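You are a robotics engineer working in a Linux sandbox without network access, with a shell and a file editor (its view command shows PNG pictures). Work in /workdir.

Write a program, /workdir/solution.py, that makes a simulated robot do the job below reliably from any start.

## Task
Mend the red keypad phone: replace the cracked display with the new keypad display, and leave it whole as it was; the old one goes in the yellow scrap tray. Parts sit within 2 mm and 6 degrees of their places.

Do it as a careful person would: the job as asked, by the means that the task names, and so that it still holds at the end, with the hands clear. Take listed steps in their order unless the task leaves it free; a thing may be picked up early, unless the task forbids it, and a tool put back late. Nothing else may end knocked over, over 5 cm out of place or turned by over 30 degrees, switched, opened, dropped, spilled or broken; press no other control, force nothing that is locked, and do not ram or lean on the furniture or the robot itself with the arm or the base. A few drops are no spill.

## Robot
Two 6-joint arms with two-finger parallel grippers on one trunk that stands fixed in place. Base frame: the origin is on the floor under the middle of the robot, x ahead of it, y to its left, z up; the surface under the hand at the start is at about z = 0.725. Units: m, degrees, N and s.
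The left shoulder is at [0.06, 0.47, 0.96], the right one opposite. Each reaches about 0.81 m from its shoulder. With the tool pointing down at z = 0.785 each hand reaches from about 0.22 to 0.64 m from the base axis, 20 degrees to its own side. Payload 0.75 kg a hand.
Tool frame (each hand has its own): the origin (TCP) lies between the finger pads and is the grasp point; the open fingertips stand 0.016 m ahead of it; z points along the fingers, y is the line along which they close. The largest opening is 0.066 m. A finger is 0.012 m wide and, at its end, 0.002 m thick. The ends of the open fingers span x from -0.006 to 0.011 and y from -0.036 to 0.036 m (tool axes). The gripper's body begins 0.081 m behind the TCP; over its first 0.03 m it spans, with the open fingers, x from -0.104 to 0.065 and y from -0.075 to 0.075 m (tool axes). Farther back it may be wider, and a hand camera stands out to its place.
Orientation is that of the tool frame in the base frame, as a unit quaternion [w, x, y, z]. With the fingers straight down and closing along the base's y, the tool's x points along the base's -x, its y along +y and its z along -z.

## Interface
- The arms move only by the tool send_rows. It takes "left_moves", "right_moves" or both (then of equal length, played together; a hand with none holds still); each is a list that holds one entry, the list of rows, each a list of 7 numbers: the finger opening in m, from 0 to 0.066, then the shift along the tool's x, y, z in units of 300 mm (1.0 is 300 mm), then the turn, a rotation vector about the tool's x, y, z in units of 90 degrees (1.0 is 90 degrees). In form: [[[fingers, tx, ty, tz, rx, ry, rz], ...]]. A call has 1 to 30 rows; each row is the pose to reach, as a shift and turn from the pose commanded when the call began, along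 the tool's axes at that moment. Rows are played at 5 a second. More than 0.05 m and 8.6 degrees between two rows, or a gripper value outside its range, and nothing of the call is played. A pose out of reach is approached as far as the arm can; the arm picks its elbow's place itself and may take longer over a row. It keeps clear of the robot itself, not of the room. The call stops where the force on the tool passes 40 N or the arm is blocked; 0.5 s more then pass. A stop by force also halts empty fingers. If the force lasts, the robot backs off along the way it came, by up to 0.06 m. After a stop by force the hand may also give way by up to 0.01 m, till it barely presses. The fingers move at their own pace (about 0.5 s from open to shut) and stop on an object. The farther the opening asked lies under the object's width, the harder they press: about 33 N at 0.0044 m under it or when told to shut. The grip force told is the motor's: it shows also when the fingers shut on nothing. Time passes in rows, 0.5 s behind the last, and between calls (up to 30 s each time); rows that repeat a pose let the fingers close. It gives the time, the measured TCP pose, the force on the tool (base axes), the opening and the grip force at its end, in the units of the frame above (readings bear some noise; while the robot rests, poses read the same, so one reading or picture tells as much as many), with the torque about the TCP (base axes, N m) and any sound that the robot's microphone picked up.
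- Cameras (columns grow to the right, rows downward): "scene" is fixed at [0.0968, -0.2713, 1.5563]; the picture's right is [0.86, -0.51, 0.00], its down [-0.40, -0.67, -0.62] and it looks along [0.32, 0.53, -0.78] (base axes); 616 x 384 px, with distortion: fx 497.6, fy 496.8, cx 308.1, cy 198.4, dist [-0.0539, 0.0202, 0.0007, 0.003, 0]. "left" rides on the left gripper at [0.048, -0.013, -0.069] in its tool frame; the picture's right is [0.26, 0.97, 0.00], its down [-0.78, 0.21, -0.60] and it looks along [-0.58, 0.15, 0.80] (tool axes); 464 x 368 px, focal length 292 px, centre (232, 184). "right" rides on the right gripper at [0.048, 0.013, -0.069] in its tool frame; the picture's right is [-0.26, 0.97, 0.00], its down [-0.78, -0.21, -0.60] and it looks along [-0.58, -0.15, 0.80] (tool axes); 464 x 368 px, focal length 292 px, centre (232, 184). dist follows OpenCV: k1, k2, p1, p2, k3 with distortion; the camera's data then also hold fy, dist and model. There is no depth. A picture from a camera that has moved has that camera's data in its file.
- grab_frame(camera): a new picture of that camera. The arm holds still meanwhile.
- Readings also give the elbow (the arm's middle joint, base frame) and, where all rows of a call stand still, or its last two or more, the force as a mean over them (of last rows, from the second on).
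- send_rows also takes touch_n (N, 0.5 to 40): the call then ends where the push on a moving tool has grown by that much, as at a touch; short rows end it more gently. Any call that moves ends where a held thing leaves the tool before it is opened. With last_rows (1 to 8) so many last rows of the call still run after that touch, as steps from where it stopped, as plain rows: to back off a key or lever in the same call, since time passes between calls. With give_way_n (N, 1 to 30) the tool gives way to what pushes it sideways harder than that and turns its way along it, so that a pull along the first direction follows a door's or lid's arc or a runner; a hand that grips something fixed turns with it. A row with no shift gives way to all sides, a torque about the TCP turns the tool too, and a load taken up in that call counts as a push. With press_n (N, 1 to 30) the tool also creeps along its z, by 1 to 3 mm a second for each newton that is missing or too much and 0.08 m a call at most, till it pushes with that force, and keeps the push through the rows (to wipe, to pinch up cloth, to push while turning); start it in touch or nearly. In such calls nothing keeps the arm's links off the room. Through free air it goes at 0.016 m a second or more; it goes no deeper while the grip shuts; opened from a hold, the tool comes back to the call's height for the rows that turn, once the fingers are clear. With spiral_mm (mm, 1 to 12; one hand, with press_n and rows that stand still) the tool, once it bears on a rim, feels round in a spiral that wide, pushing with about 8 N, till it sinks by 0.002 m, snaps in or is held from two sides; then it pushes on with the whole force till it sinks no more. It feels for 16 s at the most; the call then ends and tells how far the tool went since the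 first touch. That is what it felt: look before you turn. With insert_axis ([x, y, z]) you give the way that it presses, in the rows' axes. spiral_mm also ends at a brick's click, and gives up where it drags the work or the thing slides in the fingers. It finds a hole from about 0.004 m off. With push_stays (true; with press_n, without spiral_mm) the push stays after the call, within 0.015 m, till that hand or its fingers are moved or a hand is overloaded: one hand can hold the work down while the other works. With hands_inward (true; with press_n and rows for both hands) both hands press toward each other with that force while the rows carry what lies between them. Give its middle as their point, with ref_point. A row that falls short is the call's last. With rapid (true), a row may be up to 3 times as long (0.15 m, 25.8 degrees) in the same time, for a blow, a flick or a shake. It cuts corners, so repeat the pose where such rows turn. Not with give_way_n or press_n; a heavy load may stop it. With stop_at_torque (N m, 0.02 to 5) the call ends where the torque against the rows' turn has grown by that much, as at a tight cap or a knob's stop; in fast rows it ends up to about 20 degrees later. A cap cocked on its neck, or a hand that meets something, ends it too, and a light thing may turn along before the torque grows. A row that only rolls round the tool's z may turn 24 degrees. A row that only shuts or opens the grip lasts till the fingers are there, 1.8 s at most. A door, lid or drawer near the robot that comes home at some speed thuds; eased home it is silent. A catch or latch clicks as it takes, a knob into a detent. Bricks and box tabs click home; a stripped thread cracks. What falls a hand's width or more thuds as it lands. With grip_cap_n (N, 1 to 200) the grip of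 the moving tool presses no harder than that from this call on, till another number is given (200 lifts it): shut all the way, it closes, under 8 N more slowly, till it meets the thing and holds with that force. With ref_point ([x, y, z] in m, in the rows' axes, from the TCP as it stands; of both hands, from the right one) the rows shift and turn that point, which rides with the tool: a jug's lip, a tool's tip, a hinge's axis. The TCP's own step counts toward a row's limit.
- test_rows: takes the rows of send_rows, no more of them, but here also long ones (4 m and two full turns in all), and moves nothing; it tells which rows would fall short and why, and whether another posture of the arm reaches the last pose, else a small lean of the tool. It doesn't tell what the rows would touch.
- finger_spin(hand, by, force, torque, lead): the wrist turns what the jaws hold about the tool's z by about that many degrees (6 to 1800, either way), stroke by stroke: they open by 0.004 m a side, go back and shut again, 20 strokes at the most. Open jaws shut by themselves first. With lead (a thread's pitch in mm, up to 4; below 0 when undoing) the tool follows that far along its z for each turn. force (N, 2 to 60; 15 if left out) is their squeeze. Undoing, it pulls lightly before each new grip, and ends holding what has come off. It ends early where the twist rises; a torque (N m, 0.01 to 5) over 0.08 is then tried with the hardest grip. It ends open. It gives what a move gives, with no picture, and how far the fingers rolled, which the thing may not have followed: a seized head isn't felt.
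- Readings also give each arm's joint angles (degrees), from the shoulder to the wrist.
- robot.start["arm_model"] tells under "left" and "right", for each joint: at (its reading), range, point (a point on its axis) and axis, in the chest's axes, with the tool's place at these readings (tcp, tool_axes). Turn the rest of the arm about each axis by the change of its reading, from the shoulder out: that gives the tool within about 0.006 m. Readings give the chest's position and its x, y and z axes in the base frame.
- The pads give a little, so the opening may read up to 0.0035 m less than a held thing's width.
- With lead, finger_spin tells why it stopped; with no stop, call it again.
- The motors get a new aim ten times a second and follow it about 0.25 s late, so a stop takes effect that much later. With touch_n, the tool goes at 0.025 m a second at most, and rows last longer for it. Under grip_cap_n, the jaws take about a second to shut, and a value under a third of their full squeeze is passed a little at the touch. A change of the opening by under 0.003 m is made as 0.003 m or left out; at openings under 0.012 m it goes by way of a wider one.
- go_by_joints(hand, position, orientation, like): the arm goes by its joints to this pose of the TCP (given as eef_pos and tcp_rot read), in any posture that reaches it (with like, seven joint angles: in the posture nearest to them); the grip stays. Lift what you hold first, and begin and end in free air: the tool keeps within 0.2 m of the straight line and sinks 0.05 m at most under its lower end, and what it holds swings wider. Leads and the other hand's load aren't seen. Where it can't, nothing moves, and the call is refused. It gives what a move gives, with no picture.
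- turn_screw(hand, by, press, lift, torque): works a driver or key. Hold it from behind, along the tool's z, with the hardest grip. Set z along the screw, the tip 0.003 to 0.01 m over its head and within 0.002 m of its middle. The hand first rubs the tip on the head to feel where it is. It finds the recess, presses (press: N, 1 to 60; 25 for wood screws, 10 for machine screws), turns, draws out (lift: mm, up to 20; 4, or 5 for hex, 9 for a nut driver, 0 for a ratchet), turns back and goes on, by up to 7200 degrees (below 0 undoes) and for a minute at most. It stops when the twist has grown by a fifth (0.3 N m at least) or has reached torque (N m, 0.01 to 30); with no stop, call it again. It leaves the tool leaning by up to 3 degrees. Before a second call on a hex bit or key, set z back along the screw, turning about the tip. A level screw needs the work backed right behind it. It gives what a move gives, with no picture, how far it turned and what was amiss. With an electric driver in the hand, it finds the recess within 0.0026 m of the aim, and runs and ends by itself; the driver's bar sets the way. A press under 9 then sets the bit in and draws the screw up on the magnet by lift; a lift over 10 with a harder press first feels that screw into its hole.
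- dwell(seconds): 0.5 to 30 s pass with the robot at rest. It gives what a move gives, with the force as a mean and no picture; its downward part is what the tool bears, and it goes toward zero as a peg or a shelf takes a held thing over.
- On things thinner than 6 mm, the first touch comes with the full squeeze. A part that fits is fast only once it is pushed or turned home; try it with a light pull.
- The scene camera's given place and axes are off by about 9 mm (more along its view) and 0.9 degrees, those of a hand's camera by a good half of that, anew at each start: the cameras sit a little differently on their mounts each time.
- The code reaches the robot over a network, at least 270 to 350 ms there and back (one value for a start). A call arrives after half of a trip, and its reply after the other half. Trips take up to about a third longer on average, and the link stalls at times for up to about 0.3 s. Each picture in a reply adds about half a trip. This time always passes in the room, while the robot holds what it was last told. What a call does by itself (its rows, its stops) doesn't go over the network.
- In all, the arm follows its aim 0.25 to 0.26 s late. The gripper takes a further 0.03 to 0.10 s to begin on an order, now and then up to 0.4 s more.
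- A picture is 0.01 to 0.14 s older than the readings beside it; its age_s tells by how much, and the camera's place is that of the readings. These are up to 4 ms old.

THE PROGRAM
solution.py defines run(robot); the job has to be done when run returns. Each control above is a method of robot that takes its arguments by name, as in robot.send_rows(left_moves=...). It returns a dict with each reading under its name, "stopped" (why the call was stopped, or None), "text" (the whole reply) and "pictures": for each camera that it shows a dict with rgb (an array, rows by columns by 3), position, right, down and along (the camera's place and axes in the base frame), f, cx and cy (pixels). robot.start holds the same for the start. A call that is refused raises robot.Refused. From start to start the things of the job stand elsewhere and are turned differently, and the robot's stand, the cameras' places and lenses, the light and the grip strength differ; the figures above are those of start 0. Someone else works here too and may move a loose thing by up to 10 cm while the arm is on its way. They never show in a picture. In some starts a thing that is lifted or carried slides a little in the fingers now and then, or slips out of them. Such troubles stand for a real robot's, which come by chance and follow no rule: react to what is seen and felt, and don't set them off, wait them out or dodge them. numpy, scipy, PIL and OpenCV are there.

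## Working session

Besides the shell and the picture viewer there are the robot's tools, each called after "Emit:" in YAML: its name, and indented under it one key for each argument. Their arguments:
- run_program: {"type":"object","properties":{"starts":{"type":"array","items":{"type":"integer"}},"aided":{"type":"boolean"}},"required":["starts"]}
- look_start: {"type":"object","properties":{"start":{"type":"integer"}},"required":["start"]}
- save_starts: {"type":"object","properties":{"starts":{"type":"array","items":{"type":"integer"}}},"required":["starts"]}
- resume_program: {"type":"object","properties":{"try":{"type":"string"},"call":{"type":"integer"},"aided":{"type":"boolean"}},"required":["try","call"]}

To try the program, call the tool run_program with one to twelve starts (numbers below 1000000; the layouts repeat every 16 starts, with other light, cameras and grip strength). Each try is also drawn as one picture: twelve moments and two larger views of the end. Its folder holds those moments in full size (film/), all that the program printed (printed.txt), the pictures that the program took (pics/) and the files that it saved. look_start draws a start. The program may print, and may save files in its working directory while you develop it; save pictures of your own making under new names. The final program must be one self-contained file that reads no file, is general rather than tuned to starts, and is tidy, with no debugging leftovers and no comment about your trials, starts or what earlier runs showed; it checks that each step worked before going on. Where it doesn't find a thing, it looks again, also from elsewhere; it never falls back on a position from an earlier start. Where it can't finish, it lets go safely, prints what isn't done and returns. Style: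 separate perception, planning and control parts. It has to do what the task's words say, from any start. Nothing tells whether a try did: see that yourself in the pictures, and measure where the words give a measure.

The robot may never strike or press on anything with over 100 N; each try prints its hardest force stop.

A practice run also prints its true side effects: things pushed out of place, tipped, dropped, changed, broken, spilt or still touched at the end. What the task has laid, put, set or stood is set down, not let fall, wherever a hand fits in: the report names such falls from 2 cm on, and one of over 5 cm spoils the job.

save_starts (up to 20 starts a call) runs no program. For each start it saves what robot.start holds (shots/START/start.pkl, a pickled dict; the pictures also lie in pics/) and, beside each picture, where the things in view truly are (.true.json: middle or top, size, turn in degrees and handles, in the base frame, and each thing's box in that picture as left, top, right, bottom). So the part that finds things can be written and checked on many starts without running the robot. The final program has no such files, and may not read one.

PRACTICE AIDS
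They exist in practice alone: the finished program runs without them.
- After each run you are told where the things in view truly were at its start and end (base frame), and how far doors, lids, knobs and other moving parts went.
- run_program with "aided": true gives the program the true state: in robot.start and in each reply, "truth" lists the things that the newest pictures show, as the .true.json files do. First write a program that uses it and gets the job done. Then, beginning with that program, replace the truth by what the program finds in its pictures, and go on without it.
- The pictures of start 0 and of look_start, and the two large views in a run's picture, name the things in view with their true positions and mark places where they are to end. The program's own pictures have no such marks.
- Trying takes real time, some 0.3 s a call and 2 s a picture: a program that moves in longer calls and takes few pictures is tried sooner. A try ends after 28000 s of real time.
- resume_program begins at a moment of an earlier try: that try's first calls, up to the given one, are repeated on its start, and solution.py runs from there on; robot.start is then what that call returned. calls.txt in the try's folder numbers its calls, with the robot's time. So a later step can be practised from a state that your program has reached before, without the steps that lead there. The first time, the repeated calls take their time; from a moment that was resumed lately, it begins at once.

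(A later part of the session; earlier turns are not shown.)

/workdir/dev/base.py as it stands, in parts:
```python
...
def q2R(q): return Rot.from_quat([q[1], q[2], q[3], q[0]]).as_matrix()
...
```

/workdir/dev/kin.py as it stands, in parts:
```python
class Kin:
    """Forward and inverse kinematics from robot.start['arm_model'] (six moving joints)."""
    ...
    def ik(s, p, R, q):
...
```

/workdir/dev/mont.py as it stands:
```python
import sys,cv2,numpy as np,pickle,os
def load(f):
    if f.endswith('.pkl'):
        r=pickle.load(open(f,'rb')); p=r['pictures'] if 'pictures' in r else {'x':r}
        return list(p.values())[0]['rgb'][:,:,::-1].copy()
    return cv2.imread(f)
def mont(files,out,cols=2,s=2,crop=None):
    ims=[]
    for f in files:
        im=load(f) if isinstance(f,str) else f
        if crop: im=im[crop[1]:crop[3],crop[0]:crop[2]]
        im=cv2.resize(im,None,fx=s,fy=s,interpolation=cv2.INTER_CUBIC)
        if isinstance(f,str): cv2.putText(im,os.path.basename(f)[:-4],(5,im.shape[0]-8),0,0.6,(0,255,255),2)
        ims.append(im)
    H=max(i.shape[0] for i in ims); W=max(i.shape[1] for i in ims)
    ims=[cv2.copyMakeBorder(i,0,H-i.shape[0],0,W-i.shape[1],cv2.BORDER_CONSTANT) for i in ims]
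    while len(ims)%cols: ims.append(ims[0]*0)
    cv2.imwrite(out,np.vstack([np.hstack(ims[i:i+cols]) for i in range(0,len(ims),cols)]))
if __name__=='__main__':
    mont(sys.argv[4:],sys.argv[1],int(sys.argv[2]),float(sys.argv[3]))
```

Emit:
run_program:
  starts: [3]

```text
start 3: the program ran to its end; ended at 194 s after 179 calls; force stops 0; side effects: none; picture: runs/004_start3/film.png
truly, at the start (base frame, m): new keypad display middle [0.367, 0.075, 0.738], turned -90.0 degrees; grey keypad middle [0.342, 0.17, 0.763], turned -90.0 degrees; keypad phone body middle [0.37, 0.17, 0.753], turned -90.0 degrees; steel display bezel middle [0.391, 0.17, 0.76], turned -90.0 degrees; red front cover middle [0.37, 0.17, 0.76], turned -90.0 degrees; cracked display middle [0.391, 0.17, 0.758], turned -90.0 degrees; scrap top [0.345, -0.014, 0.733], turned -102.0 degrees; yellow scrap tray middle [0.345, -0.014, 0.74], turned -102.0 degrees; phone vice middle [0.37, 0.17, 0.742], turned -90.0 degrees; green repair mat middle [0.37, 0.17, 0.73], turned -90.0 degrees; spare battery middle [0.55, 0.265, 0.727], turned -84.0 degrees; charger switch middle [0.525, -0.15, 0.747], turned to -12.0 degrees (shut -12.0, open 12.0); red screwdriver middle [0.57, 0.013, 0.732], turned -86.0 degrees; stand rest middle [0.653, 0.592, 0.764], turned to 0.0 degrees (shut -15.0, open 30.0); battery charger middle [0.57, -0.12, 0.737], turned -90.0 degrees; spare battery middle [0.562, 0.18, 0.727], turned -93.0 degrees
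truly, at the end (base frame, m): new keypad display middle [0.367, 0.075, 0.738], turned -90.0 degrees; grey keypad middle [0.342, 0.17, 0.763], turned -90.0 degrees; keypad phone body middle [0.37, 0.17, 0.753], turned -90.0 degrees; steel display bezel middle [0.391, 0.17, 0.76], turned -90.0 degrees; red front cover middle [0.37, 0.17, 0.76], turned -90.0 degrees; cracked display middle [0.391, 0.17, 0.758], turned -90.0 degrees; scrap top [0.345, -0.014, 0.733], turned -102.0 degrees; phone vice middle [0.37, 0.17, 0.742], turned -90.0 degrees; green repair mat middle [0.37, 0.17, 0.73], turned -90.0 degrees; spare battery middle [0.562, 0.18, 0.727], turned -93.0 degrees; spare battery middle [0.55, 0.265, 0.727], turned -84.0 degrees; yellow scrap tray middle [0.345, -0.014, 0.74], turned -102.0 degrees; spare battery middle [0.574, 0.095, 0.727], turned -88.0 degrees; red screwdriver middle [0.57, 0.013, 0.732], turned -86.0 degrees; yellow cleaning sponge middle [0.665, 0.215, 0.733]; charger switch middle [0.525, -0.15, 0.747], turned to -12.0 degrees (shut -12.0, open 12.0)
truly, parts that move: charger switch turns from -12 (shut) to 12 (open) degrees: -12 at the start, -12 to -12 on the way, -12 at the end; stand rest turns from -15 (shut) to 30 (open) degrees: 0 at the start, 0 to 0 on the way, 0 at the end
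.5 -6.3] deg [0.64 0.27 0.18] F [2.8, -2.7, -0.3] op 0.0659 0.2 stop None
t=27.3 cmd [0.37  0.08  0.794] err mm [1.2 4.7 1.2] deg [ 0.94 -0.05  0.11] F [-2.9, 3.9, 0.9] op 0.0659 0.1 stop None
t=30.3 cmd [0.37  0.17  0.814] err mm [-0.2 -0.6 -7.4] deg [ 0.79  0.46 -0.67] F [2.1, -2.5, -2.0] op 0.0659 0.1 stop None
t=35.2 cmd [0.37  0.17  0.814] err mm [ 0.2  2.3 -6.3] deg [1.24 0.08 0.51] F [-0.2, -0.5, -1.3] op 0.0659 0.0 stop None
t=38.3 cmd [0.37  0.17  0.914] err mm [ -1.1   3.5 -11.6] deg [ 1.6   0.69 -0.11] F [1.1, -0.3, -1.9] op 0.0659 0.1 stop None
t=41.5 cmd [0.37  0.17  0.914] err mm [-0.1  2.2 -8.4] deg [1.22 0.57 0.16] F [-0.3, 0.2, -1.2] op 0.0659 0.1 stop None
t=44.7 cmd [0.37  0.17  0.914] err mm [ 0.6  1.5 -7.6] deg [1.15 0.46 0.46] F [2.1, -3.1, -1.2] op 0.0659 0.0 stop None
t=46.1 cmd [0.37  0.17  0.914] err mm [ 2.8  1.6 -6.8] deg [1.09 0.55 0.42] F [2.1, -2.4, -1.2] op 0.0659 0.0 stop None
t=48.0 cmd [0.37  0.17  0.844] err mm [ 5.4 -1.2  3.9] deg [ 0.13 -0.62 -0.09] F [0.5, -0.7, 1.9] op 0.0659 0.0 stop None
t=49.6 cmd [0.37  0.17  0.799] err mm [ 5.8 -1.8  4.7] deg [ 0.13 -0.73 -0.09] F [0.2, -0.8, 1.7] op 0.0659 0.0 stop None
t=51.1 cmd [0.392 0.17  0.799] err mm [1.6 0.7 1.7] deg [ 0.45 -0.28  0.08] F [-2.0, 1.6, 0.7] op 0.0659 0.0 stop None
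t=53.0 cmd [0.41  0.17  0.804] err mm [1.  2.  1.1] deg [ 0.46 -0.57  0.11] F [-3.7, 2.1, 0.9] op 0.0659 0.0 stop None
t=54.6 cmd [0.44  0.17  0.804] err mm [-0.6  1.4  0.5] deg [ 0.46 -0.23  0.  ] F [-2.5, 2.0, 0.4] op 0.0659 0.0 stop None
t=56.9 cmd [0.34  0.17  0.814] err mm [ 4.1  1.7 -4.7] deg [0.83 0.09 0.46] F [0.8, -2.6, -2.0] op 0.0659 0.1 stop None
t=59.0 cmd [0.35  0.075 0.814] err mm [ 4.8  5.7 -1.4] deg [ 0.62 -0.73  0.46] F [-1.8, 3.8, 0.6] op 0.0659 0.1 stop None
t=60.7 cmd [0.36  0.075 0.784] err mm [ 0.3  3.9 -1.2] deg [ 1.   -0.39 -0.41] F [-1.7, 3.5, 1.2] op 0.0659 0.0 stop None
t=62.9 cmd [0.35  0.17  0.864] err mm [ 1.3 -2.3 -7. ] deg [ 0.83 -0.39 -0.09] F [1.3, -3.2, -1.2] op 0.0659 0.1 stop None
t=65.2 cmd [0.35  0.31  0.864] err mm [ 2.4  0.5 -1.6] deg [ 0.47 -0.17 -0.03] F [2.5, -1.5, -1.4] op 0.0659 0.0 stop None
t=67.3 cmd [0.31  0.27  0.784] err mm [7.  0.7 4.3] deg [-0.06 -0.98  0.34] F [1.2, 0.3, 0.7] op 0.0659 0.1 stop None
t=69.3 cmd [0.41  0.27  0.784] err mm [-0.6 -0.1  2.9] deg [ 0.27 -0.51 -0.19] F [-1.5, 0.6, 1.0] op 0.0659 0.1 stop None
t=71.4 cmd [0.37  0.17  0.824] err mm [ 1.3  5.4 -3.8] deg [ 1.1  -0.17 -0.27] F [-0.9, 0.8, -0.8] op 0.0659 0.0 stop None
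```

```bash
cd /workdir/runs/004_start3; grep -A1 TEXT printed.txt | head; python3 - <<'E'
import sys; sys.path.insert(0,'../../dev')
from mont import *
mont([load(f'c{i}.pkl')[::-1,::-1].copy() for i in range(4)],'../../tmp/m0.png',2,2)
mont([f'b{i}.pkl' for i in [1,3,4,5,7,8,9,10,11,12,13,14,15,17,19,20]],'../../tmp/m1.png',4,1)
E
```

```text
(no output)
```

View /workdir/tmp/m0.png

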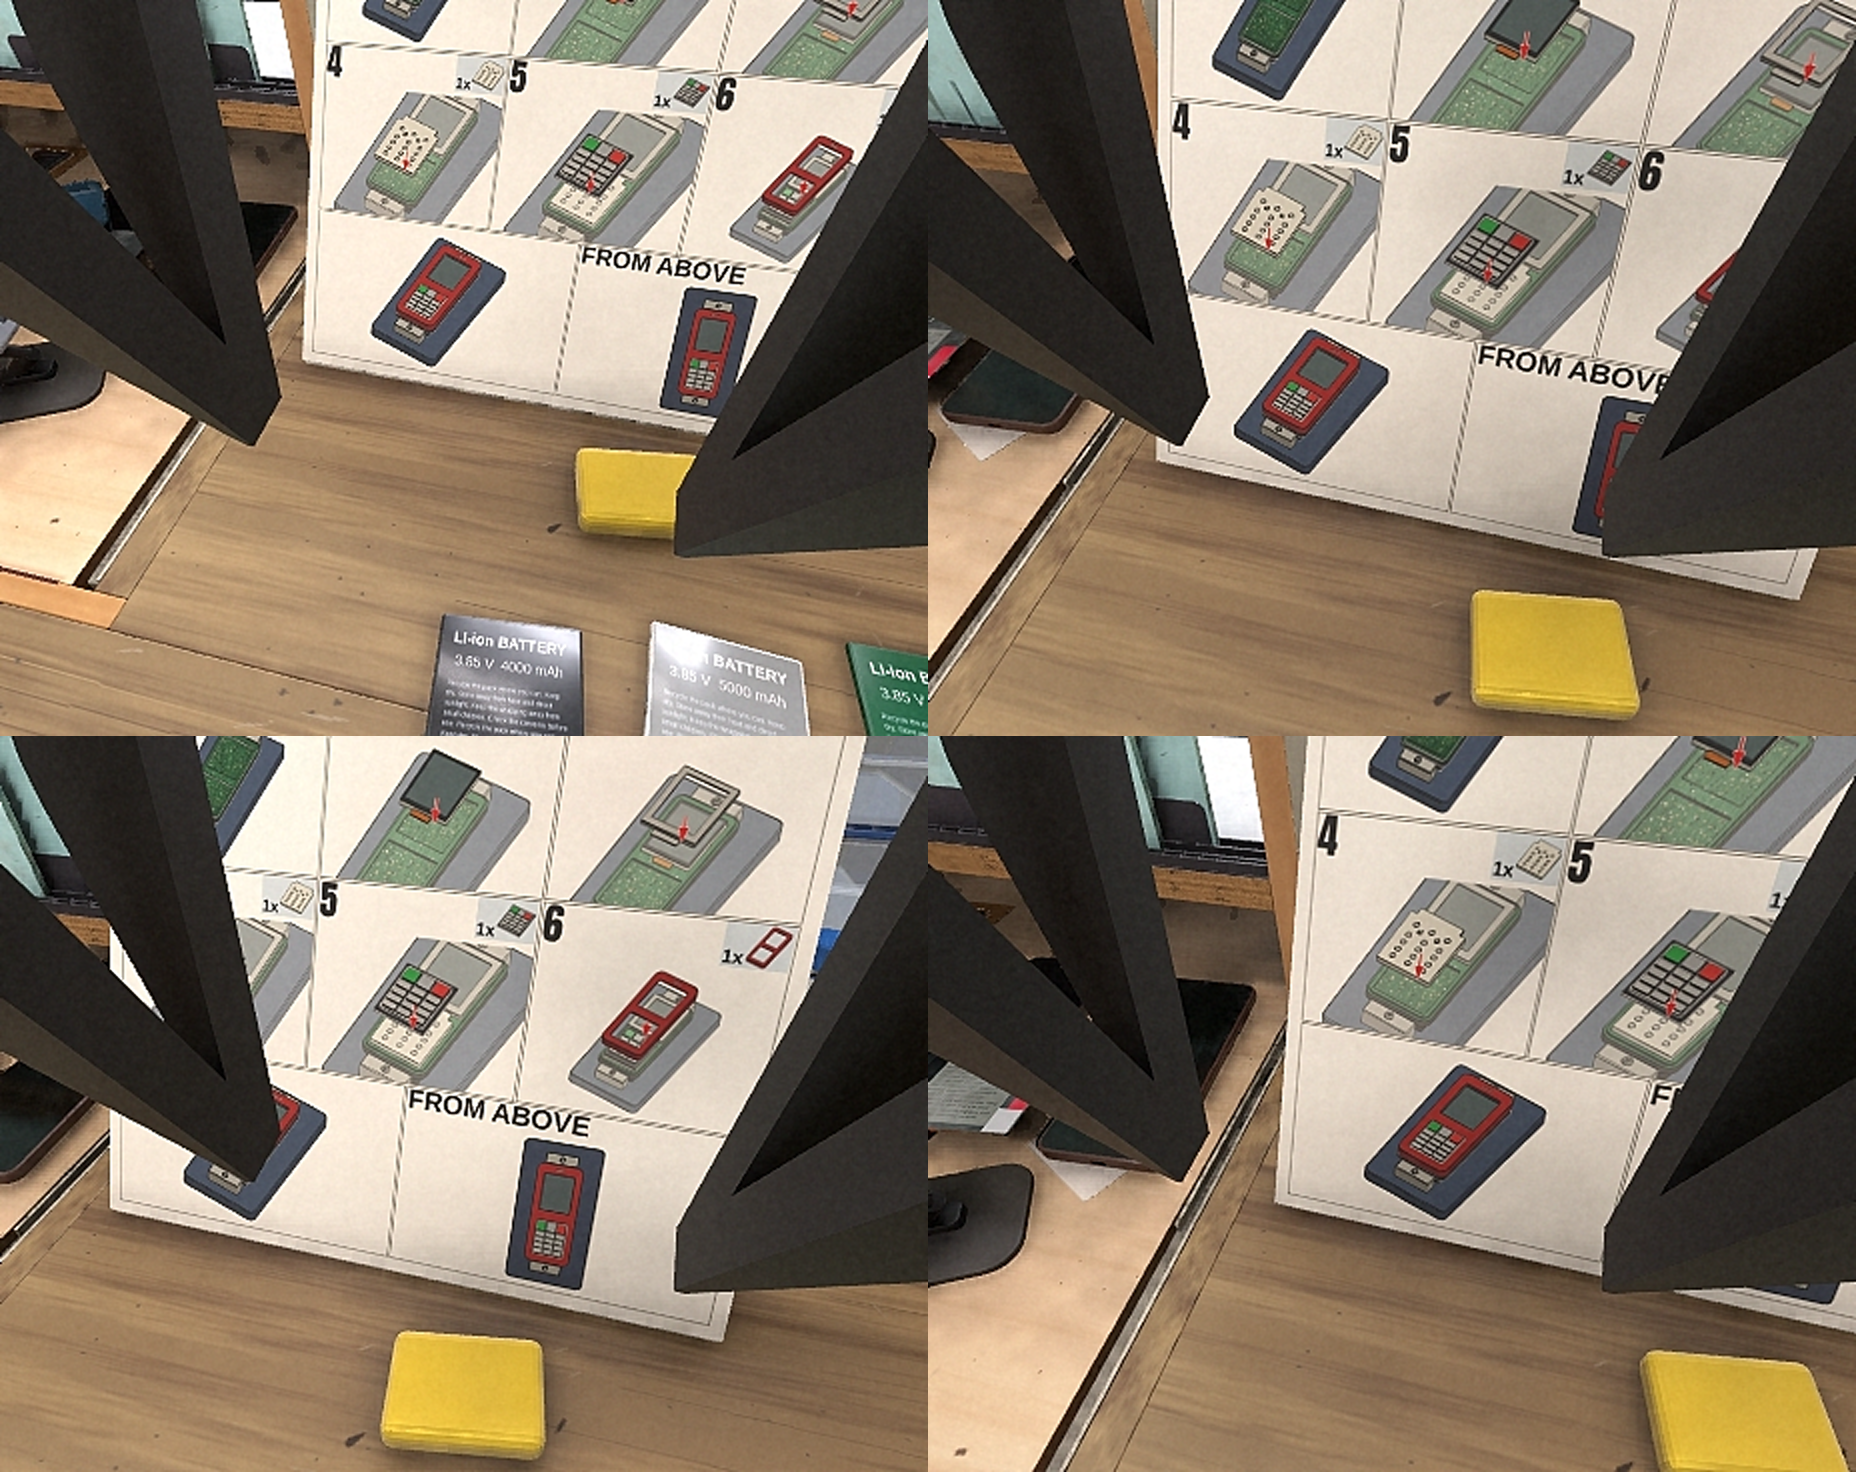

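View /workdir/tmp/m1.png

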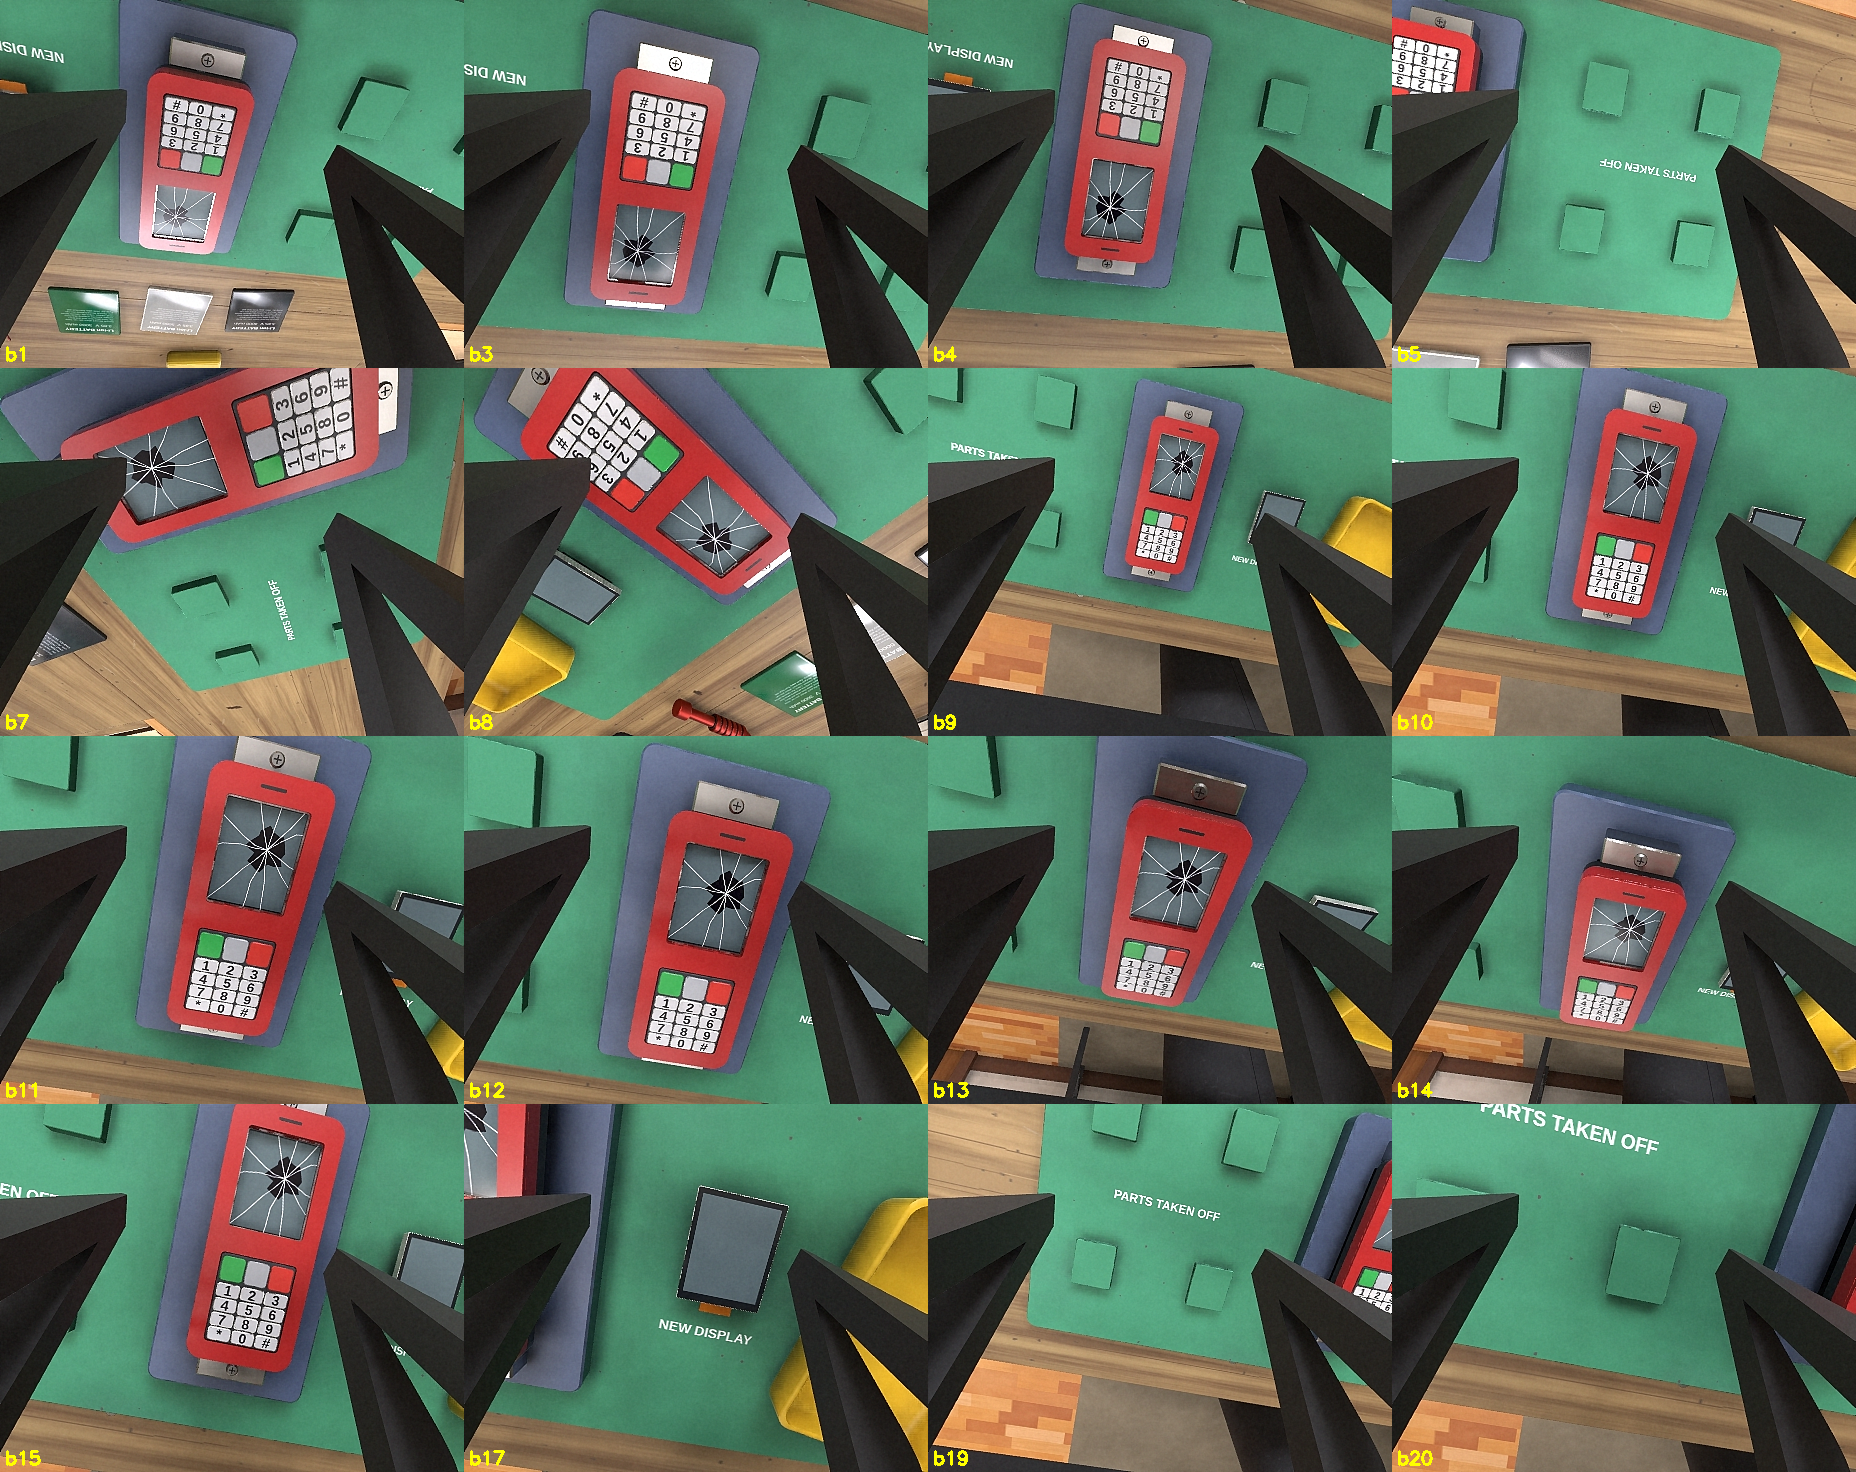

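```bash
cd /workdir/runs/004_start3; python3 - <<'E'
import sys; sys.path.insert(0,'../../dev')
from mont import *
c=[load(f'c{i}.pkl')[::-1,::-1].copy() for i in range(4)]
mont([c[2][0:90,180:270],c[2][0:90,305:395],c[3][60:150,205:295],c[1][85:175,240:330]],'../../tmp/m0.png',2,6)
exec(open('../../dev/base.py').read()); exec(open('../../dev/kin.py').read())
d=pickle.load(open('../../shots/3/start.pkl','rb')); K=Kin(d,'left')
S=pickle.load(open('stic.pkl','rb'))
for i,(p,R,r) in enumerate(S):
    if i%2==0 or i>=80: 
      if i%2: continue
      qr=np.radians(np.array(r['left_joint angles'])[K.keep])
      qc=K.ik(p,R,qr)[0]; qm=K.ik(np.array(r['left_eef_pos']),q2R(r['left_tcp_rot']),qr)[0]
      print(i,np.round((p-[.37,.17,.824])*1e3),np.round((np.array(r['left_eef_pos'])-[.37,.17,.824])*1e3,1),np.round(np.degrees(qr-qc),2),np.round(np.degrees(qr),1),r['left_ft_force'])
E
```

```text
0 [2. 0. 0.] [ 2.9  3.2 -1.7] [-0.02  0.14  0.28 -1.27  0.1   0.91] [  50.9   22.   111.4  -27.5   37.1 -108.5] [-1.5, 1.8, 0.5]
2 [6. 0. 0.] [5.4 1.9 0. ] [ 0.23 -0.22  0.5  -1.31  0.    1.  ] [  50.7   22.   111.   -27.3   37.1 -109.1] [-1.9, 1.9, 0.9]
4 [10.  0.  0.] [9.8 1.6 0.5] [ 0.19 -0.17  0.34 -1.16  0.1   0.9 ] [  50.2   22.4  110.2  -26.9   37.3 -109.9] [-3.1, 1.9, -0.2]
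6 [14.  0.  0.] [13.5  2.3  0.6] [ 0.13 -0.23  0.48 -1.11  0.19  0.79] [  49.7   22.7  109.7  -26.6   37.5 -110.7] [-2.2, 1.8, 0.4]
8 [18.  0.  0.] [17.1  1.6 -0.3] [ 0.27 -0.1   0.42 -1.16  0.08  0.97] [  49.4   23.2  109.   -26.4   37.5 -111.2] [-2.9, 2.4, -0.4]
10 [18.  0.  0.] [20.1  1.2 -0.2] [-0.03  0.2  -0.18 -1.06  0.18  0.57] [  49.1   23.5  108.4  -26.3   37.6 -111.6] [-1.4, 1.0, 0.3]
12 [14.  0.  0.] [19.7  1.8 -0.7] [-0.47  0.57 -0.72 -0.81  0.29  0.19] [  49.1   23.5  108.5  -26.3   37.6 -111.3] [1.5, -1.6, 0.1]
14 [10.  0.  0.] [15.1  3.4 -3.7] [-0.51  0.93 -0.56 -0.96  0.3   0.4 ] [  49.5   23.5  109.3  -26.7   37.5 -110.4] [2.8, -2.1, -2.0]
16 [6. 0. 0.] [10.7  4.4 -5.6] [-0.57  1.08 -0.5  -0.91  0.3   0.3 ] [  49.9   23.3  110.   -26.9   37.4 -109.8] [3.0, -2.7, -1.7]
18 [2. 0. 0.] [ 6.7  4.8 -6.4] [-0.62  1.14 -0.32 -1.07  0.2   0.31] [  50.3   23.   110.8  -27.3   37.2 -109.1] [3.2, -2.6, -1.2]
20 [-2.  0.  0.] [ 2.5  4.6 -6.3] [-0.59  1.19 -0.33 -1.12  0.19  0.51] [  50.8   22.7  111.4  -27.6   37.1 -108.2] [2.4, -2.6, -2.1]
22 [-6.  0.  0.] [-1.4  3.7 -6.1] [-0.46  1.13 -0.44 -1.08  0.17  0.5 ] [  51.4   22.3  111.9  -27.8   37.  -107.5] [2.8, -2.6, -1.2]
24 [-10.   0.   0.] [-5.2  3.8 -4.5] [-0.53  0.97 -0.43 -0.95  0.24  0.2 ] [  51.8   21.8  112.5  -27.9   37.  -107.1] [2.5, -2.7, -1.8]
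26 [-14.   0.   0.] [-9.   4.7 -5. ] [-0.61  1.01 -0.32 -1.01  0.2   0.29] [  52.2   21.5  113.2  -28.2   36.9 -106.3] [2.4, -2.9, -1.6]
28 [-18.   0.   0.] [-12.5   3.3  -4.4] [-0.6   1.04 -0.59 -0.99  0.36  0.28] [  52.7   21.2  113.5  -28.4   37.  -105.6] [3.0, -3.4, -1.9]
30 [-18.   0.   0.] [-15.7   4.1  -4.2] [-0.2   0.74  0.01 -1.09  0.36  0.78] [  53.1   20.9  114.1  -28.5   37.  -105.1] [0.9, -1.9, -1.6]
32 [-14.   0.   0.] [-15.6   4.1  -4. ] [ 0.19  0.41  0.58 -1.31  0.2   1.09] [  53.    20.9  114.1  -28.5   36.9 -105.5] [-0.4, 1.6, 0.4]
34 [-10.   0.   0.] [-11.4   3.3  -1.7] [ 0.17 -0.03  0.57 -1.25  0.14  1.  ] [  52.5   20.8  113.5  -28.2   36.9 -106.3] [-1.5, 2.4, 0.1]
36 [-6.  0.  0.] [-6.4  1.6  0.4] [ 0.24 -0.17  0.36 -1.18  0.17  1.  ] [  52.1   21.   112.7  -27.9   37.  -107. ] [-1.0, 2.8, 0.6]
38 [-2.  0.  0.] [-2.1  2.4  0.6] [ 0.11 -0.21  0.47 -1.22  0.09  0.91] [  51.5   21.3  112.2  -27.7   37.  -107.8] [-2.2, 2.8, 0.9]
40 [0. 2. 0.] [1.2 2.6 0.6] [ 0.13  0.03 -0.   -1.18  0.25  0.94] [  51.1   21.5  111.8  -27.6   37.  -108.2] [-1.2, 1.0, 0.5]
42 [0. 6. 0.] [ 2.6  5.4 -1. ] [ 0.11  0.46 -0.46 -1.06  0.16  0.91] [  50.7   21.5  112.1  -27.6   36.5 -108.4] [1.3, -2.2, -0.8]
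44 [ 0. 10.  0.] [ 1.5 10.1 -3.7] [ 0.1   0.88 -0.4  -1.04  0.17  0.89] [  50.3   21.5  112.9  -27.7   36.1 -108.6] [1.5, -2.7, -0.9]
46 [ 0. 14.  0.] [ 0.8 13.8 -5.1] [ 0.29  1.1  -0.44 -1.02  0.28  0.88] [  50.1   21.3  113.6  -27.8   35.8 -108.8] [2.4, -3.0, -0.5]
48 [ 0. 18.  0.] [ 0.8 18.  -5.8] [ 0.19  1.12 -0.47 -1.    0.29  0.98] [  49.6   20.9  114.3  -27.9   35.4 -108.9] [1.8, -2.6, -2.1]
50 [ 0. 18.  0.] [ 1.1 19.5 -5.8] [-0.01  1.02 -0.17 -1.1   0.09  0.88] [  49.4   20.8  114.6  -28.    35.2 -109. ] [1.7, -2.1, -1.6]
52 [ 0. 14.  0.] [ 1.8 20.  -4.7] [-0.41  0.6   0.26 -1.12  0.18  0.68] [  49.4   20.8  114.3  -27.9   35.7 -109. ] [-1.0, 2.7, -1.2]
54 [ 0. 10.  0.] [ 2.8 16.  -2. ] [-0.5   0.18  0.4  -1.14  0.07  0.49] [  49.7   20.8  113.7  -27.8   36.  -109. ] [-1.9, 2.0, 0.4]
56 [0. 6. 0.] [ 4.  12.1  0. ] [-0.69 -0.14  0.44 -1.26 -0.04  0.31] [  49.9   20.9  113.   -27.8   36.3 -109. ] [-2.0, 2.4, 0.9]
58 [0. 2. 0.] [3.4 7.7 0.8] [-0.57 -0.27  0.4  -1.18  0.15  0.34] [  50.4   21.2  112.2  -27.6   36.9 -108.8] [-1.9, 2.1, 0.6]
60 [ 0. -2.  0.] [4.1 4.3 0.4] [-0.64 -0.21  0.46 -1.21  0.04  0.28] [  50.7   21.7  111.5  -27.5   37.2 -108.7] [-1.7, 3.4, 2.1]
62 [ 0. -6.  0.] [ 3.   0.3 -0.2] [-0.51 -0.14  0.53 -1.23  0.02  0.52] [  51.2   22.2  110.8  -27.4   37.6 -108.3] [-1.2, 2.1, 0.8]
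64 [  0. -10.   0.] [ 3.9 -3.9 -0.5] [-0.57 -0.08  0.5  -1.26 -0.    0.47] [  51.5   22.7  110.   -27.3   38.  -108.2] [-1.8, 2.8, 0.2]
66 [  0. -14.   0.] [ 4.1 -7.8  0.1] [-0.62 -0.22  0.49 -1.29 -0.03  0.33] [  51.8   23.   109.2  -27.2   38.4 -108.2] [-1.5, 2.4, 1.5]
68 [  0. -18.   0.] [  4.2 -11.9   0.5] [-0.57 -0.17  0.39 -1.22  0.15  0.3 ] [  52.2   23.5  108.3  -27.    39.  -108.1] [-1.9, 3.0, 0.3]
70 [  0. -18.   0.] [  4.7 -14.2   0. ] [-0.37  0.13 -0.11 -1.12  0.35  0.4 ] [  52.4   23.8  107.8  -26.9   39.2 -108. ] [0.1, 1.9, -0.4]
72 [  0. -14.   0.] [  3.5 -14.3  -1.6] [-0.02  0.58 -0.51 -1.09  0.17  0.53] [  52.4   23.8  108.2  -27.    38.6 -108. ] [0.5, -1.8, -0.1]
74 [  0. -10.   0.] [  0.9 -11.   -4.7] [ 0.23  1.02 -0.6  -1.06  0.3   0.67] [  52.3   23.8  108.9  -27.1   38.3 -108. ] [1.8, -2.7, -1.6]
76 [ 0. -6.  0.] [ 0.9 -6.1 -6. ] [ 0.19  1.16 -0.57 -1.03  0.32  0.82] [  51.9   23.5  109.7  -27.2   37.9 -108. ] [2.2, -2.3, -2.6]
78 [ 0. -2.  0.] [ 1.1 -2.3 -5.9] [ 0.16  1.19 -0.54 -1.01  0.34  0.88] [  51.5   23.1  110.5  -27.3   37.5 -108.1] [1.7, -3.4, -1.7]
80 [0. 0. 2.] [ 1.3  0.5 -4.5] [ 0.15  1.27 -0.46 -1.14  0.15  0.9 ] [  51.3   22.7  110.9  -27.3   37.4 -108.4] [0.7, -1.8, -2.1]
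82 [0. 0. 6.] [ 1.1  1.1 -0.5] [ 0.15  1.19 -0.32 -1.21  0.16  0.87] [  51.3   22.1  110.9  -27.    38.  -108.9] [1.4, -2.4, -2.5]
84 [ 0.  0. 10.] [0.3 2.2 2.1] [ 0.15  1.29 -0.17 -1.17  0.07  0.93] [  51.3   21.7  110.9  -26.6   38.5 -109.3] [0.7, -2.0, -1.6]
86 [ 0.  0. 14.] [0.5 2.4 6.1] [ 0.05  1.19 -0.01 -1.22 -0.03  0.98] [  51.2   21.1  110.9  -26.3   39.  -109.7] [0.8, -2.4, -2.2]
88 [ 0.  0. 18.] [-0.5  3.7  9.4] [ 0.05  1.19  0.17 -1.06  0.17  0.72] [  51.2   20.6  110.9  -25.8   39.8 -110.4] [0.2, -0.5, -2.3]
90 [ 0.  0. 18.] [-0.3  3.9 11.5] [ 0.05  0.89  0.07 -0.96  0.37  0.52] [  51.2   20.3  110.8  -25.7   40.  -110.6] [0.1, 1.2, -1.3]
92 [ 0.  0. 14.] [ 1.   1.6 12.2] [ 0.05  0.39 -0.11 -0.92  0.37  0.28] [  51.2   20.3  110.8  -26.    39.4 -110.4] [-0.1, -0.1, 1.1]
94 [ 0.  0. 10.] [ 2.4  0.  12.6] [ 0.05 -0.11 -0.27 -0.87  0.37  0.33] [  51.2   20.3  110.8  -26.3   38.8 -109.9] [-0.3, -0.5, 0.3]
96 [0. 0. 6.] [ 3.3 -0.9  9.5] [ 0.05 -0.11 -0.42 -0.91  0.26  0.27] [  51.2   20.8  110.8  -26.7   38.1 -109.5] [0.0, 0.9, 2.1]
98 [0. 0. 2.] [ 3.3 -0.8  6. ] [ 0.05 -0.23 -0.36 -1.04  0.35  0.4 ] [  51.2   21.2  111.   -27.2   37.6 -108.9] [0.9, -1.1, 1.1]
100 [ 0.  0. -2.] [ 3.6 -1.   1.7] [ 0.05 -0.15 -0.39 -0.95  0.23  0.31] [  51.2   21.8  111.1  -27.5   36.9 -108.5] [-0.7, -0.2, 1.7]
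102 [ 0.  0. -6.] [ 3.9 -1.3 -2. ] [-0.05 -0.18 -0.51 -0.96  0.31  0.42] [  51.1   22.3  111.1  -27.9   36.4 -107.9] [-0.2, -0.4, 1.6]
104 [  0.   0. -10.] [ 4.1 -1.2 -6.2] [-0.05 -0.11 -0.52 -0.95  0.29  0.42] [  51.1   22.9  111.2  -28.3   35.8 -107.4] [-0.7, -0.7, 1.5]
106 [  0.   0. -14.] [ 4.3 -1.3 -9.5] [-0.05 -0.15 -0.52 -1.03  0.35  0.41] [  51.1   23.4  111.3  -28.8   35.3 -106.9] [0.4, -1.1, 0.9]
108 [  0.   0. -18.] [  4.5  -1.4 -13.7] [-0.05 -0.19 -0.61 -1.    0.42  0.28] [  51.1   23.9  111.3  -29.2   34.8 -106.5] [0.2, 0.3, 1.4]
110 [  0.   0. -18.] [  4.4  -1.1 -15.8] [-0.05  0.11 -0.51 -1.2   0.22  0.58] [  51.1   24.2  111.4  -29.4   34.6 -106.2] [1.1, -0.6, 0.2]
112 [  0.   0. -14.] [  2.8   0.9 -16.7] [-0.05  0.65 -0.32 -1.33  0.15  1.01] [  51.1   24.2  111.5  -29.1   35.1 -106.3] [0.6, -0.9, -1.1]
114 [  0.   0. -10.] [  1.8   2.5 -16.9] [-0.05  1.19 -0.22 -1.25  0.09  0.92] [  51.1   24.2  111.5  -28.6   35.6 -106.9] [0.9, -0.9, -2.2]
116 [ 0.  0. -6.] [  1.4   2.9 -13.6] [-0.05  1.22 -0.11 -1.26  0.01  0.82] [  51.1   23.7  111.5  -28.2   36.1 -107.5] [1.6, -1.7, -1.6]
118 [ 0.  0. -2.] [  0.6   4.  -10.8] [-0.05  1.25 -0.09 -1.15  0.23  0.81] [  51.1   23.2  111.4  -27.7   36.9 -108. ] [0.2, -1.6, -2.7]
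```

View /workdir/tmp/m0.png

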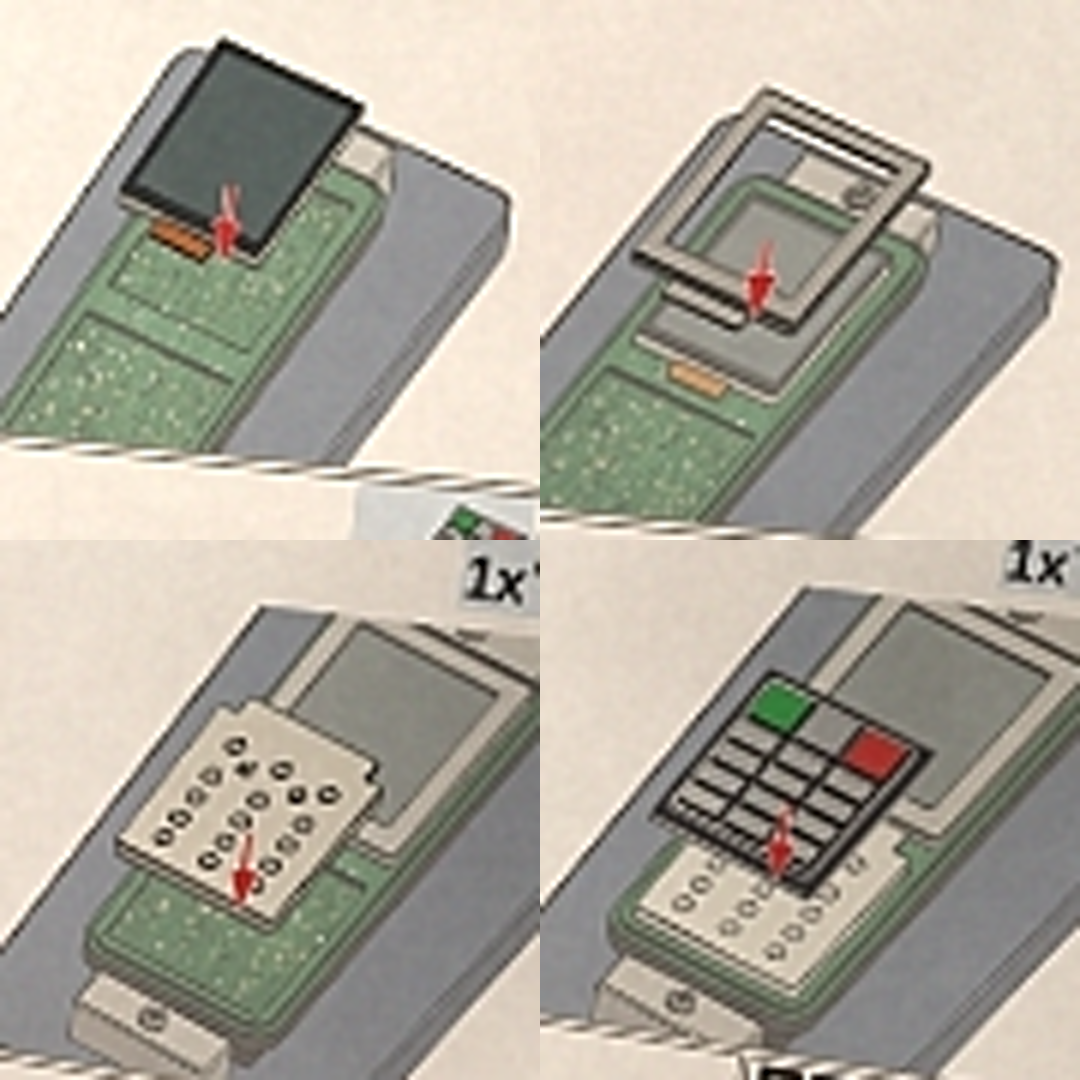

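```bash
cd /workdir
cat > dev/vis.py <<'E'
def T(R=np.eye(3), p=(0,0,0)):
    M=np.eye(4); M[:3,:3]=R; M[:3,3]=p; return M
def inv(M):
    return T(M[:3,:3].T, -M[:3,:3].T@M[:3,3])
def ap(M,P): return np.asarray(P)@M[:3,:3].T+M[:3,3]
def twist(v): return T(cv2.Rodrigues(np.array(v[3:],float))[0], v[:3])
def campose(pic):
    R=np.array([pic['right'],pic['down'],pic['along']]).T
    u,_,vt=np.linalg.svd(R); return T(u@vt, np.array(pic['position'])*1000)
def proj(P,f=291.6,c=(231.5,183.5)): return P[...,:2]/P[...,2:]*f+c
def rrect(x0,x1,y0,y1,r,n=None,step=2.0):
    """points and outward normals around a rounded rectangle"""
    P=[];N=[]
    cs=[(x1-r,y1-r),(x0+r,y1-r),(x0+r,y0+r),(x1-r,y0+r)]
    n=n or (max(2,int((x1-x0)/step)),max(2,int((y1-y0)/step)),int(r*1.57/step) if r>2 else 0)
    for k,c in enumerate(cs):
        for a in (k+(np.arange(n[2])+.5)/max(1,n[2]))*np.pi/2:
            N.append((np.cos(a),np.sin(a))); P.append(np.array(c)+r*np.array(N[-1]))
        a=(k+1)*np.pi/2; nn=np.array((np.cos(a),np.sin(a))); m=n[k%2]
        for t in (np.arange(m)+.5)/m:
            N.append(nn); P.append(np.array(c)*(1-t)+np.array(cs[(k+1)%4])*t+r*nn)
    return np.array(P),np.array(N)
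def sample(img,uv):
    return cv2.remap(img,uv[...,0].astype(np.float32),uv[...,1].astype(np.float32),cv2.INTER_LINEAR,borderMode=cv2.BORDER_REPLICATE)
def getpic(f):
    r=pickle.load(open(f,'rb')); return list(r['pictures'].values())[0]
def rectify(rgb,M,z,x0,x1,y0,y1,s=8):
    xs=np.arange(x1,x0,-1/s); ys=np.arange(y1,y0,-1/s)
    X,Y=np.meshgrid(xs,ys,indexing='ij'); uv=proj(ap(M,np.stack([X,Y,X*0+z],-1)))
    return cv2.remap(rgb,uv[...,0].astype(np.float32),uv[...,1].astype(np.float32),cv2.INTER_CUBIC)
def grid(im,x0,x1,y0,y1,s=8,d=10):
    im=im.copy()
    for x in range(int(np.ceil(x0/d))*d,int(x1)+1,d):
        v=int(round((x1-x)*s)); cv2.line(im,(0,v),(10,v),(255,255,0),1); cv2.putText(im,str(x),(12,v+4),0,0.4,(255,255,0),1)
        for y in range(int(np.ceil(y0/d))*d,int(y1)+1,d): cv2.circle(im,(int(round((y1-y)*s)),v),1,(255,255,0),-1)
    for y in range(int(np.ceil(y0/d))*d,int(y1)+1,d):
        u=int(round((y1-y)*s)); cv2.line(im,(u,0),(u,10),(255,255,0),1); cv2.putText(im,str(y),(u-10,22),0,0.4,(255,255,0),1)
    return im
E
cat > tmp/ba1.py <<'E'
exec(open('dev/base.py').read()); exec(open('dev/vis.py').read())
from scipy.optimize import least_squares
from scipy.sparse import lil_matrix
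G=dict(vx=80,vy=42,vr=6,vz=12,cr=8,cx=56,cy=24,cz0=27,f=291.6,w0=1.,w1=44.,wy=16.,k0=-46.,k1=-8.,ky=16.)
def feats(G,cam):
    out=[]
    P,N=rrect(-G['vx'],G['vx'],-G['vy'],G['vy'],G['vr'],(50,28,3)); out.append((P,N,0,G['vz'],'BG'))
    P,N=rrect(-G['cx'],G['cx'],-G['cy'],G['cy'],G['cr'],(40,16,5)); out.append((P,N,G['cz0'],35,'RG'))
    res=[]
    for P,N,z0,z1,ch in out:
        vis=((cam[:2]-P)*N).sum(1)>0
        res.append((np.c_[P,np.where(vis,z0,z1)],np.c_[N,0*N[:,0]],np.full(len(P),ch)))
    return [np.concatenate(x) for x in zip(*res)]
def chans(rgb):
    I=cv2.GaussianBlur(rgb.astype(np.float32),(0,0),0.7); R,Gn,B=I[...,0],I[...,1],I[...,2]
    dark=cv2.dilate((cv2.morphologyEx((I.max(2)<70).astype(np.uint8),cv2.MORPH_OPEN,np.ones((7,7)))),np.ones((9,9)))
    return {'BG':B-Gn,'RG':R-(Gn+B)/2,'dark':dark}
def match(C,M,G,rng):
    P,N,ch=feats(G,inv(M)[:3,3]); Tn=np.cross([0,0,1.],N)
    uv=proj(ap(M,P),G['f']); t=proj(ap(M,P+Tn*.1),G['f'])-uv; t/=np.linalg.norm(t,axis=1)[:,None]
    n=np.c_[t[:,1],-t[:,0]]; n*=np.sign((n*(proj(ap(M,P+N*.1),G['f'])-uv)).sum(1))[:,None]
    s=np.arange(-rng-1,rng+1.01,.25); Q=uv[:,None]+s[None,:,None]*n[:,None]
    prof=np.zeros(Q.shape[:2])
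    for c in set(ch): prof[ch==c]=sample(C[c],Q[ch==c])
    g=(prof[:,:-8]-prof[:,8:]); ss=s[4:-4]; k=g.argmax(1); st=g.max(1)
    w=np.clip(g-0.6*st[:,None],0,None)*(np.abs(ss[None]-ss[k][:,None])<2); d=(w*ss).sum(1)/(w.sum(1)+1e-9)
    q=uv+d[:,None]*n
    ok=(st>10)&(k>0)&(k<len(ss)-1)&(q[:,0]>2)&(q[:,0]<461)&(q[:,1]>2)&(q[:,1]<365)&(sample(C['dark'],q)==0)
    return ok,q,n,d,P
def fit(C,M,G,ranges):
    for rng in ranges:
        ok,q,n,d,P=match(C,M,G,rng)
        r=least_squares(lambda v:((proj(ap(M@twist(v),P[ok]),G['f'])-q[ok])*n[ok]).sum(1),np.zeros(6),loss='cauchy',f_scale=max(.5,rng/6),x_scale=[1,1,1,.01,.01,.01])
        M=M@twist(r.x)
    return M,np.median(np.abs(r.fun)),ok.sum()
if __name__=='__main__':
  V=[]
  for i in [0,1,2,3,4,7,8,9,10,11,12,13,14,15,18,22]:
    pic=getpic(f'runs/004_start3/b{i}.pkl'); C=chans(pic['rgb']); M0=inv(campose(pic))@T(p=(370,170,729))
    M,e,n=fit(C,M0,G,[35,25,15,10,6,4,3]); V.append([i,pic,C,M,M0])
  keys=['vx','vy','vr','vz','cr','cz0','f','cx']
  for it in range(4):
    ms=[match(C,M,G,3) for _,_,C,M,_ in V]
    def res(x):
        g=dict(G); g.update(zip(keys,x[:len(keys)])); o=[]
        for j,(v,(ok,q,n,d,P)) in enumerate(zip(V,ms)):
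            P=feats(g,inv(v[3])[:3,3])[0]
            o.append(((proj(ap(v[3]@twist(x[len(keys)+6*j:][:6]),P[ok]),g['f'])-q[ok])*n[ok]).sum(1))
        return np.concatenate(o)
    S=lil_matrix((sum(m[0].sum() for m in ms),len(keys)+6*len(V))); S[:,:len(keys)]=1; a=0
    for j,m in enumerate(ms): S[a:a+m[0].sum(),len(keys)+6*j:len(keys)+6*j+6]=1; a+=m[0].sum()
    r=least_squares(res,np.r_[[G[k] for k in keys],np.zeros(6*len(V))],loss='cauchy',f_scale=.4,jac_sparsity=S,x_scale='jac',max_nfev=25)
    G.update(zip(keys,r.x[:len(keys)]))
    for j,v in enumerate(V): v[3]=v[3]@twist(r.x[len(keys)+6*j:][:6])
    print({k:round(float(G[k]),2) for k in keys},np.median(np.abs(r.fun)))
  for i,pic,C,M,M0 in V:
    ok,q,n,d,P=match(C,M,G,3)
    Wt=T(p=(370,170,729))@inv(M); Wr=campose(pic)
    print(i,ok.sum(),round(np.median(np.abs(d[ok])),2),'dpos',np.round(Wt[:3,3]-Wr[:3,3],1),'drot',np.round(Rot.from_matrix(Wt[:3,:3]@Wr[:3,:3].T).as_rotvec(degrees=True),2))
  pickle.dump({v[0]:v[3] for v in V},open('tmp/poses3.pkl','wb'))
E
python3 tmp/ba1.py
```

```text
Traceback (most recent call last):
  File "/workdir/tmp/ba1.py", line 40, in <module>
    M,e,n=fit(C,M0,G,[35,25,15,10,6,4,3]); V.append([i,pic,C,M,M0])
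          ~~~^^^^^^^^^^^^^^^^^^^^^^^^^^^^
  File "/workdir/tmp/ba1.py", line 33, in fit
    r=least_squares(lambda v:((proj(ap(M@twist(v),P[ok]),G['f'])-q[ok])*n[ok]).sum(1),np.zeros(6),loss='cauchy',f_scale=max(.5,rng/6),x_scale=[1,1,1,.01,.01,.01])
  File "/workdir/tmp/ba1.py", line 33, in <lambda>
    r=least_squares(lambda v:((proj(ap(M@twist(v),P[ok]),G['f'])-q[ok])*n[ok]).sum(1),np.zeros(6),loss='cauchy',f_scale=max(.5,rng/6),x_scale=[1,1,1,.01,.01,.01])
                                                  ~^^^^
IndexError: boolean index did not match indexed array along axis 1; size of axis is 3 but size of corresponding boolean axis is 300
```

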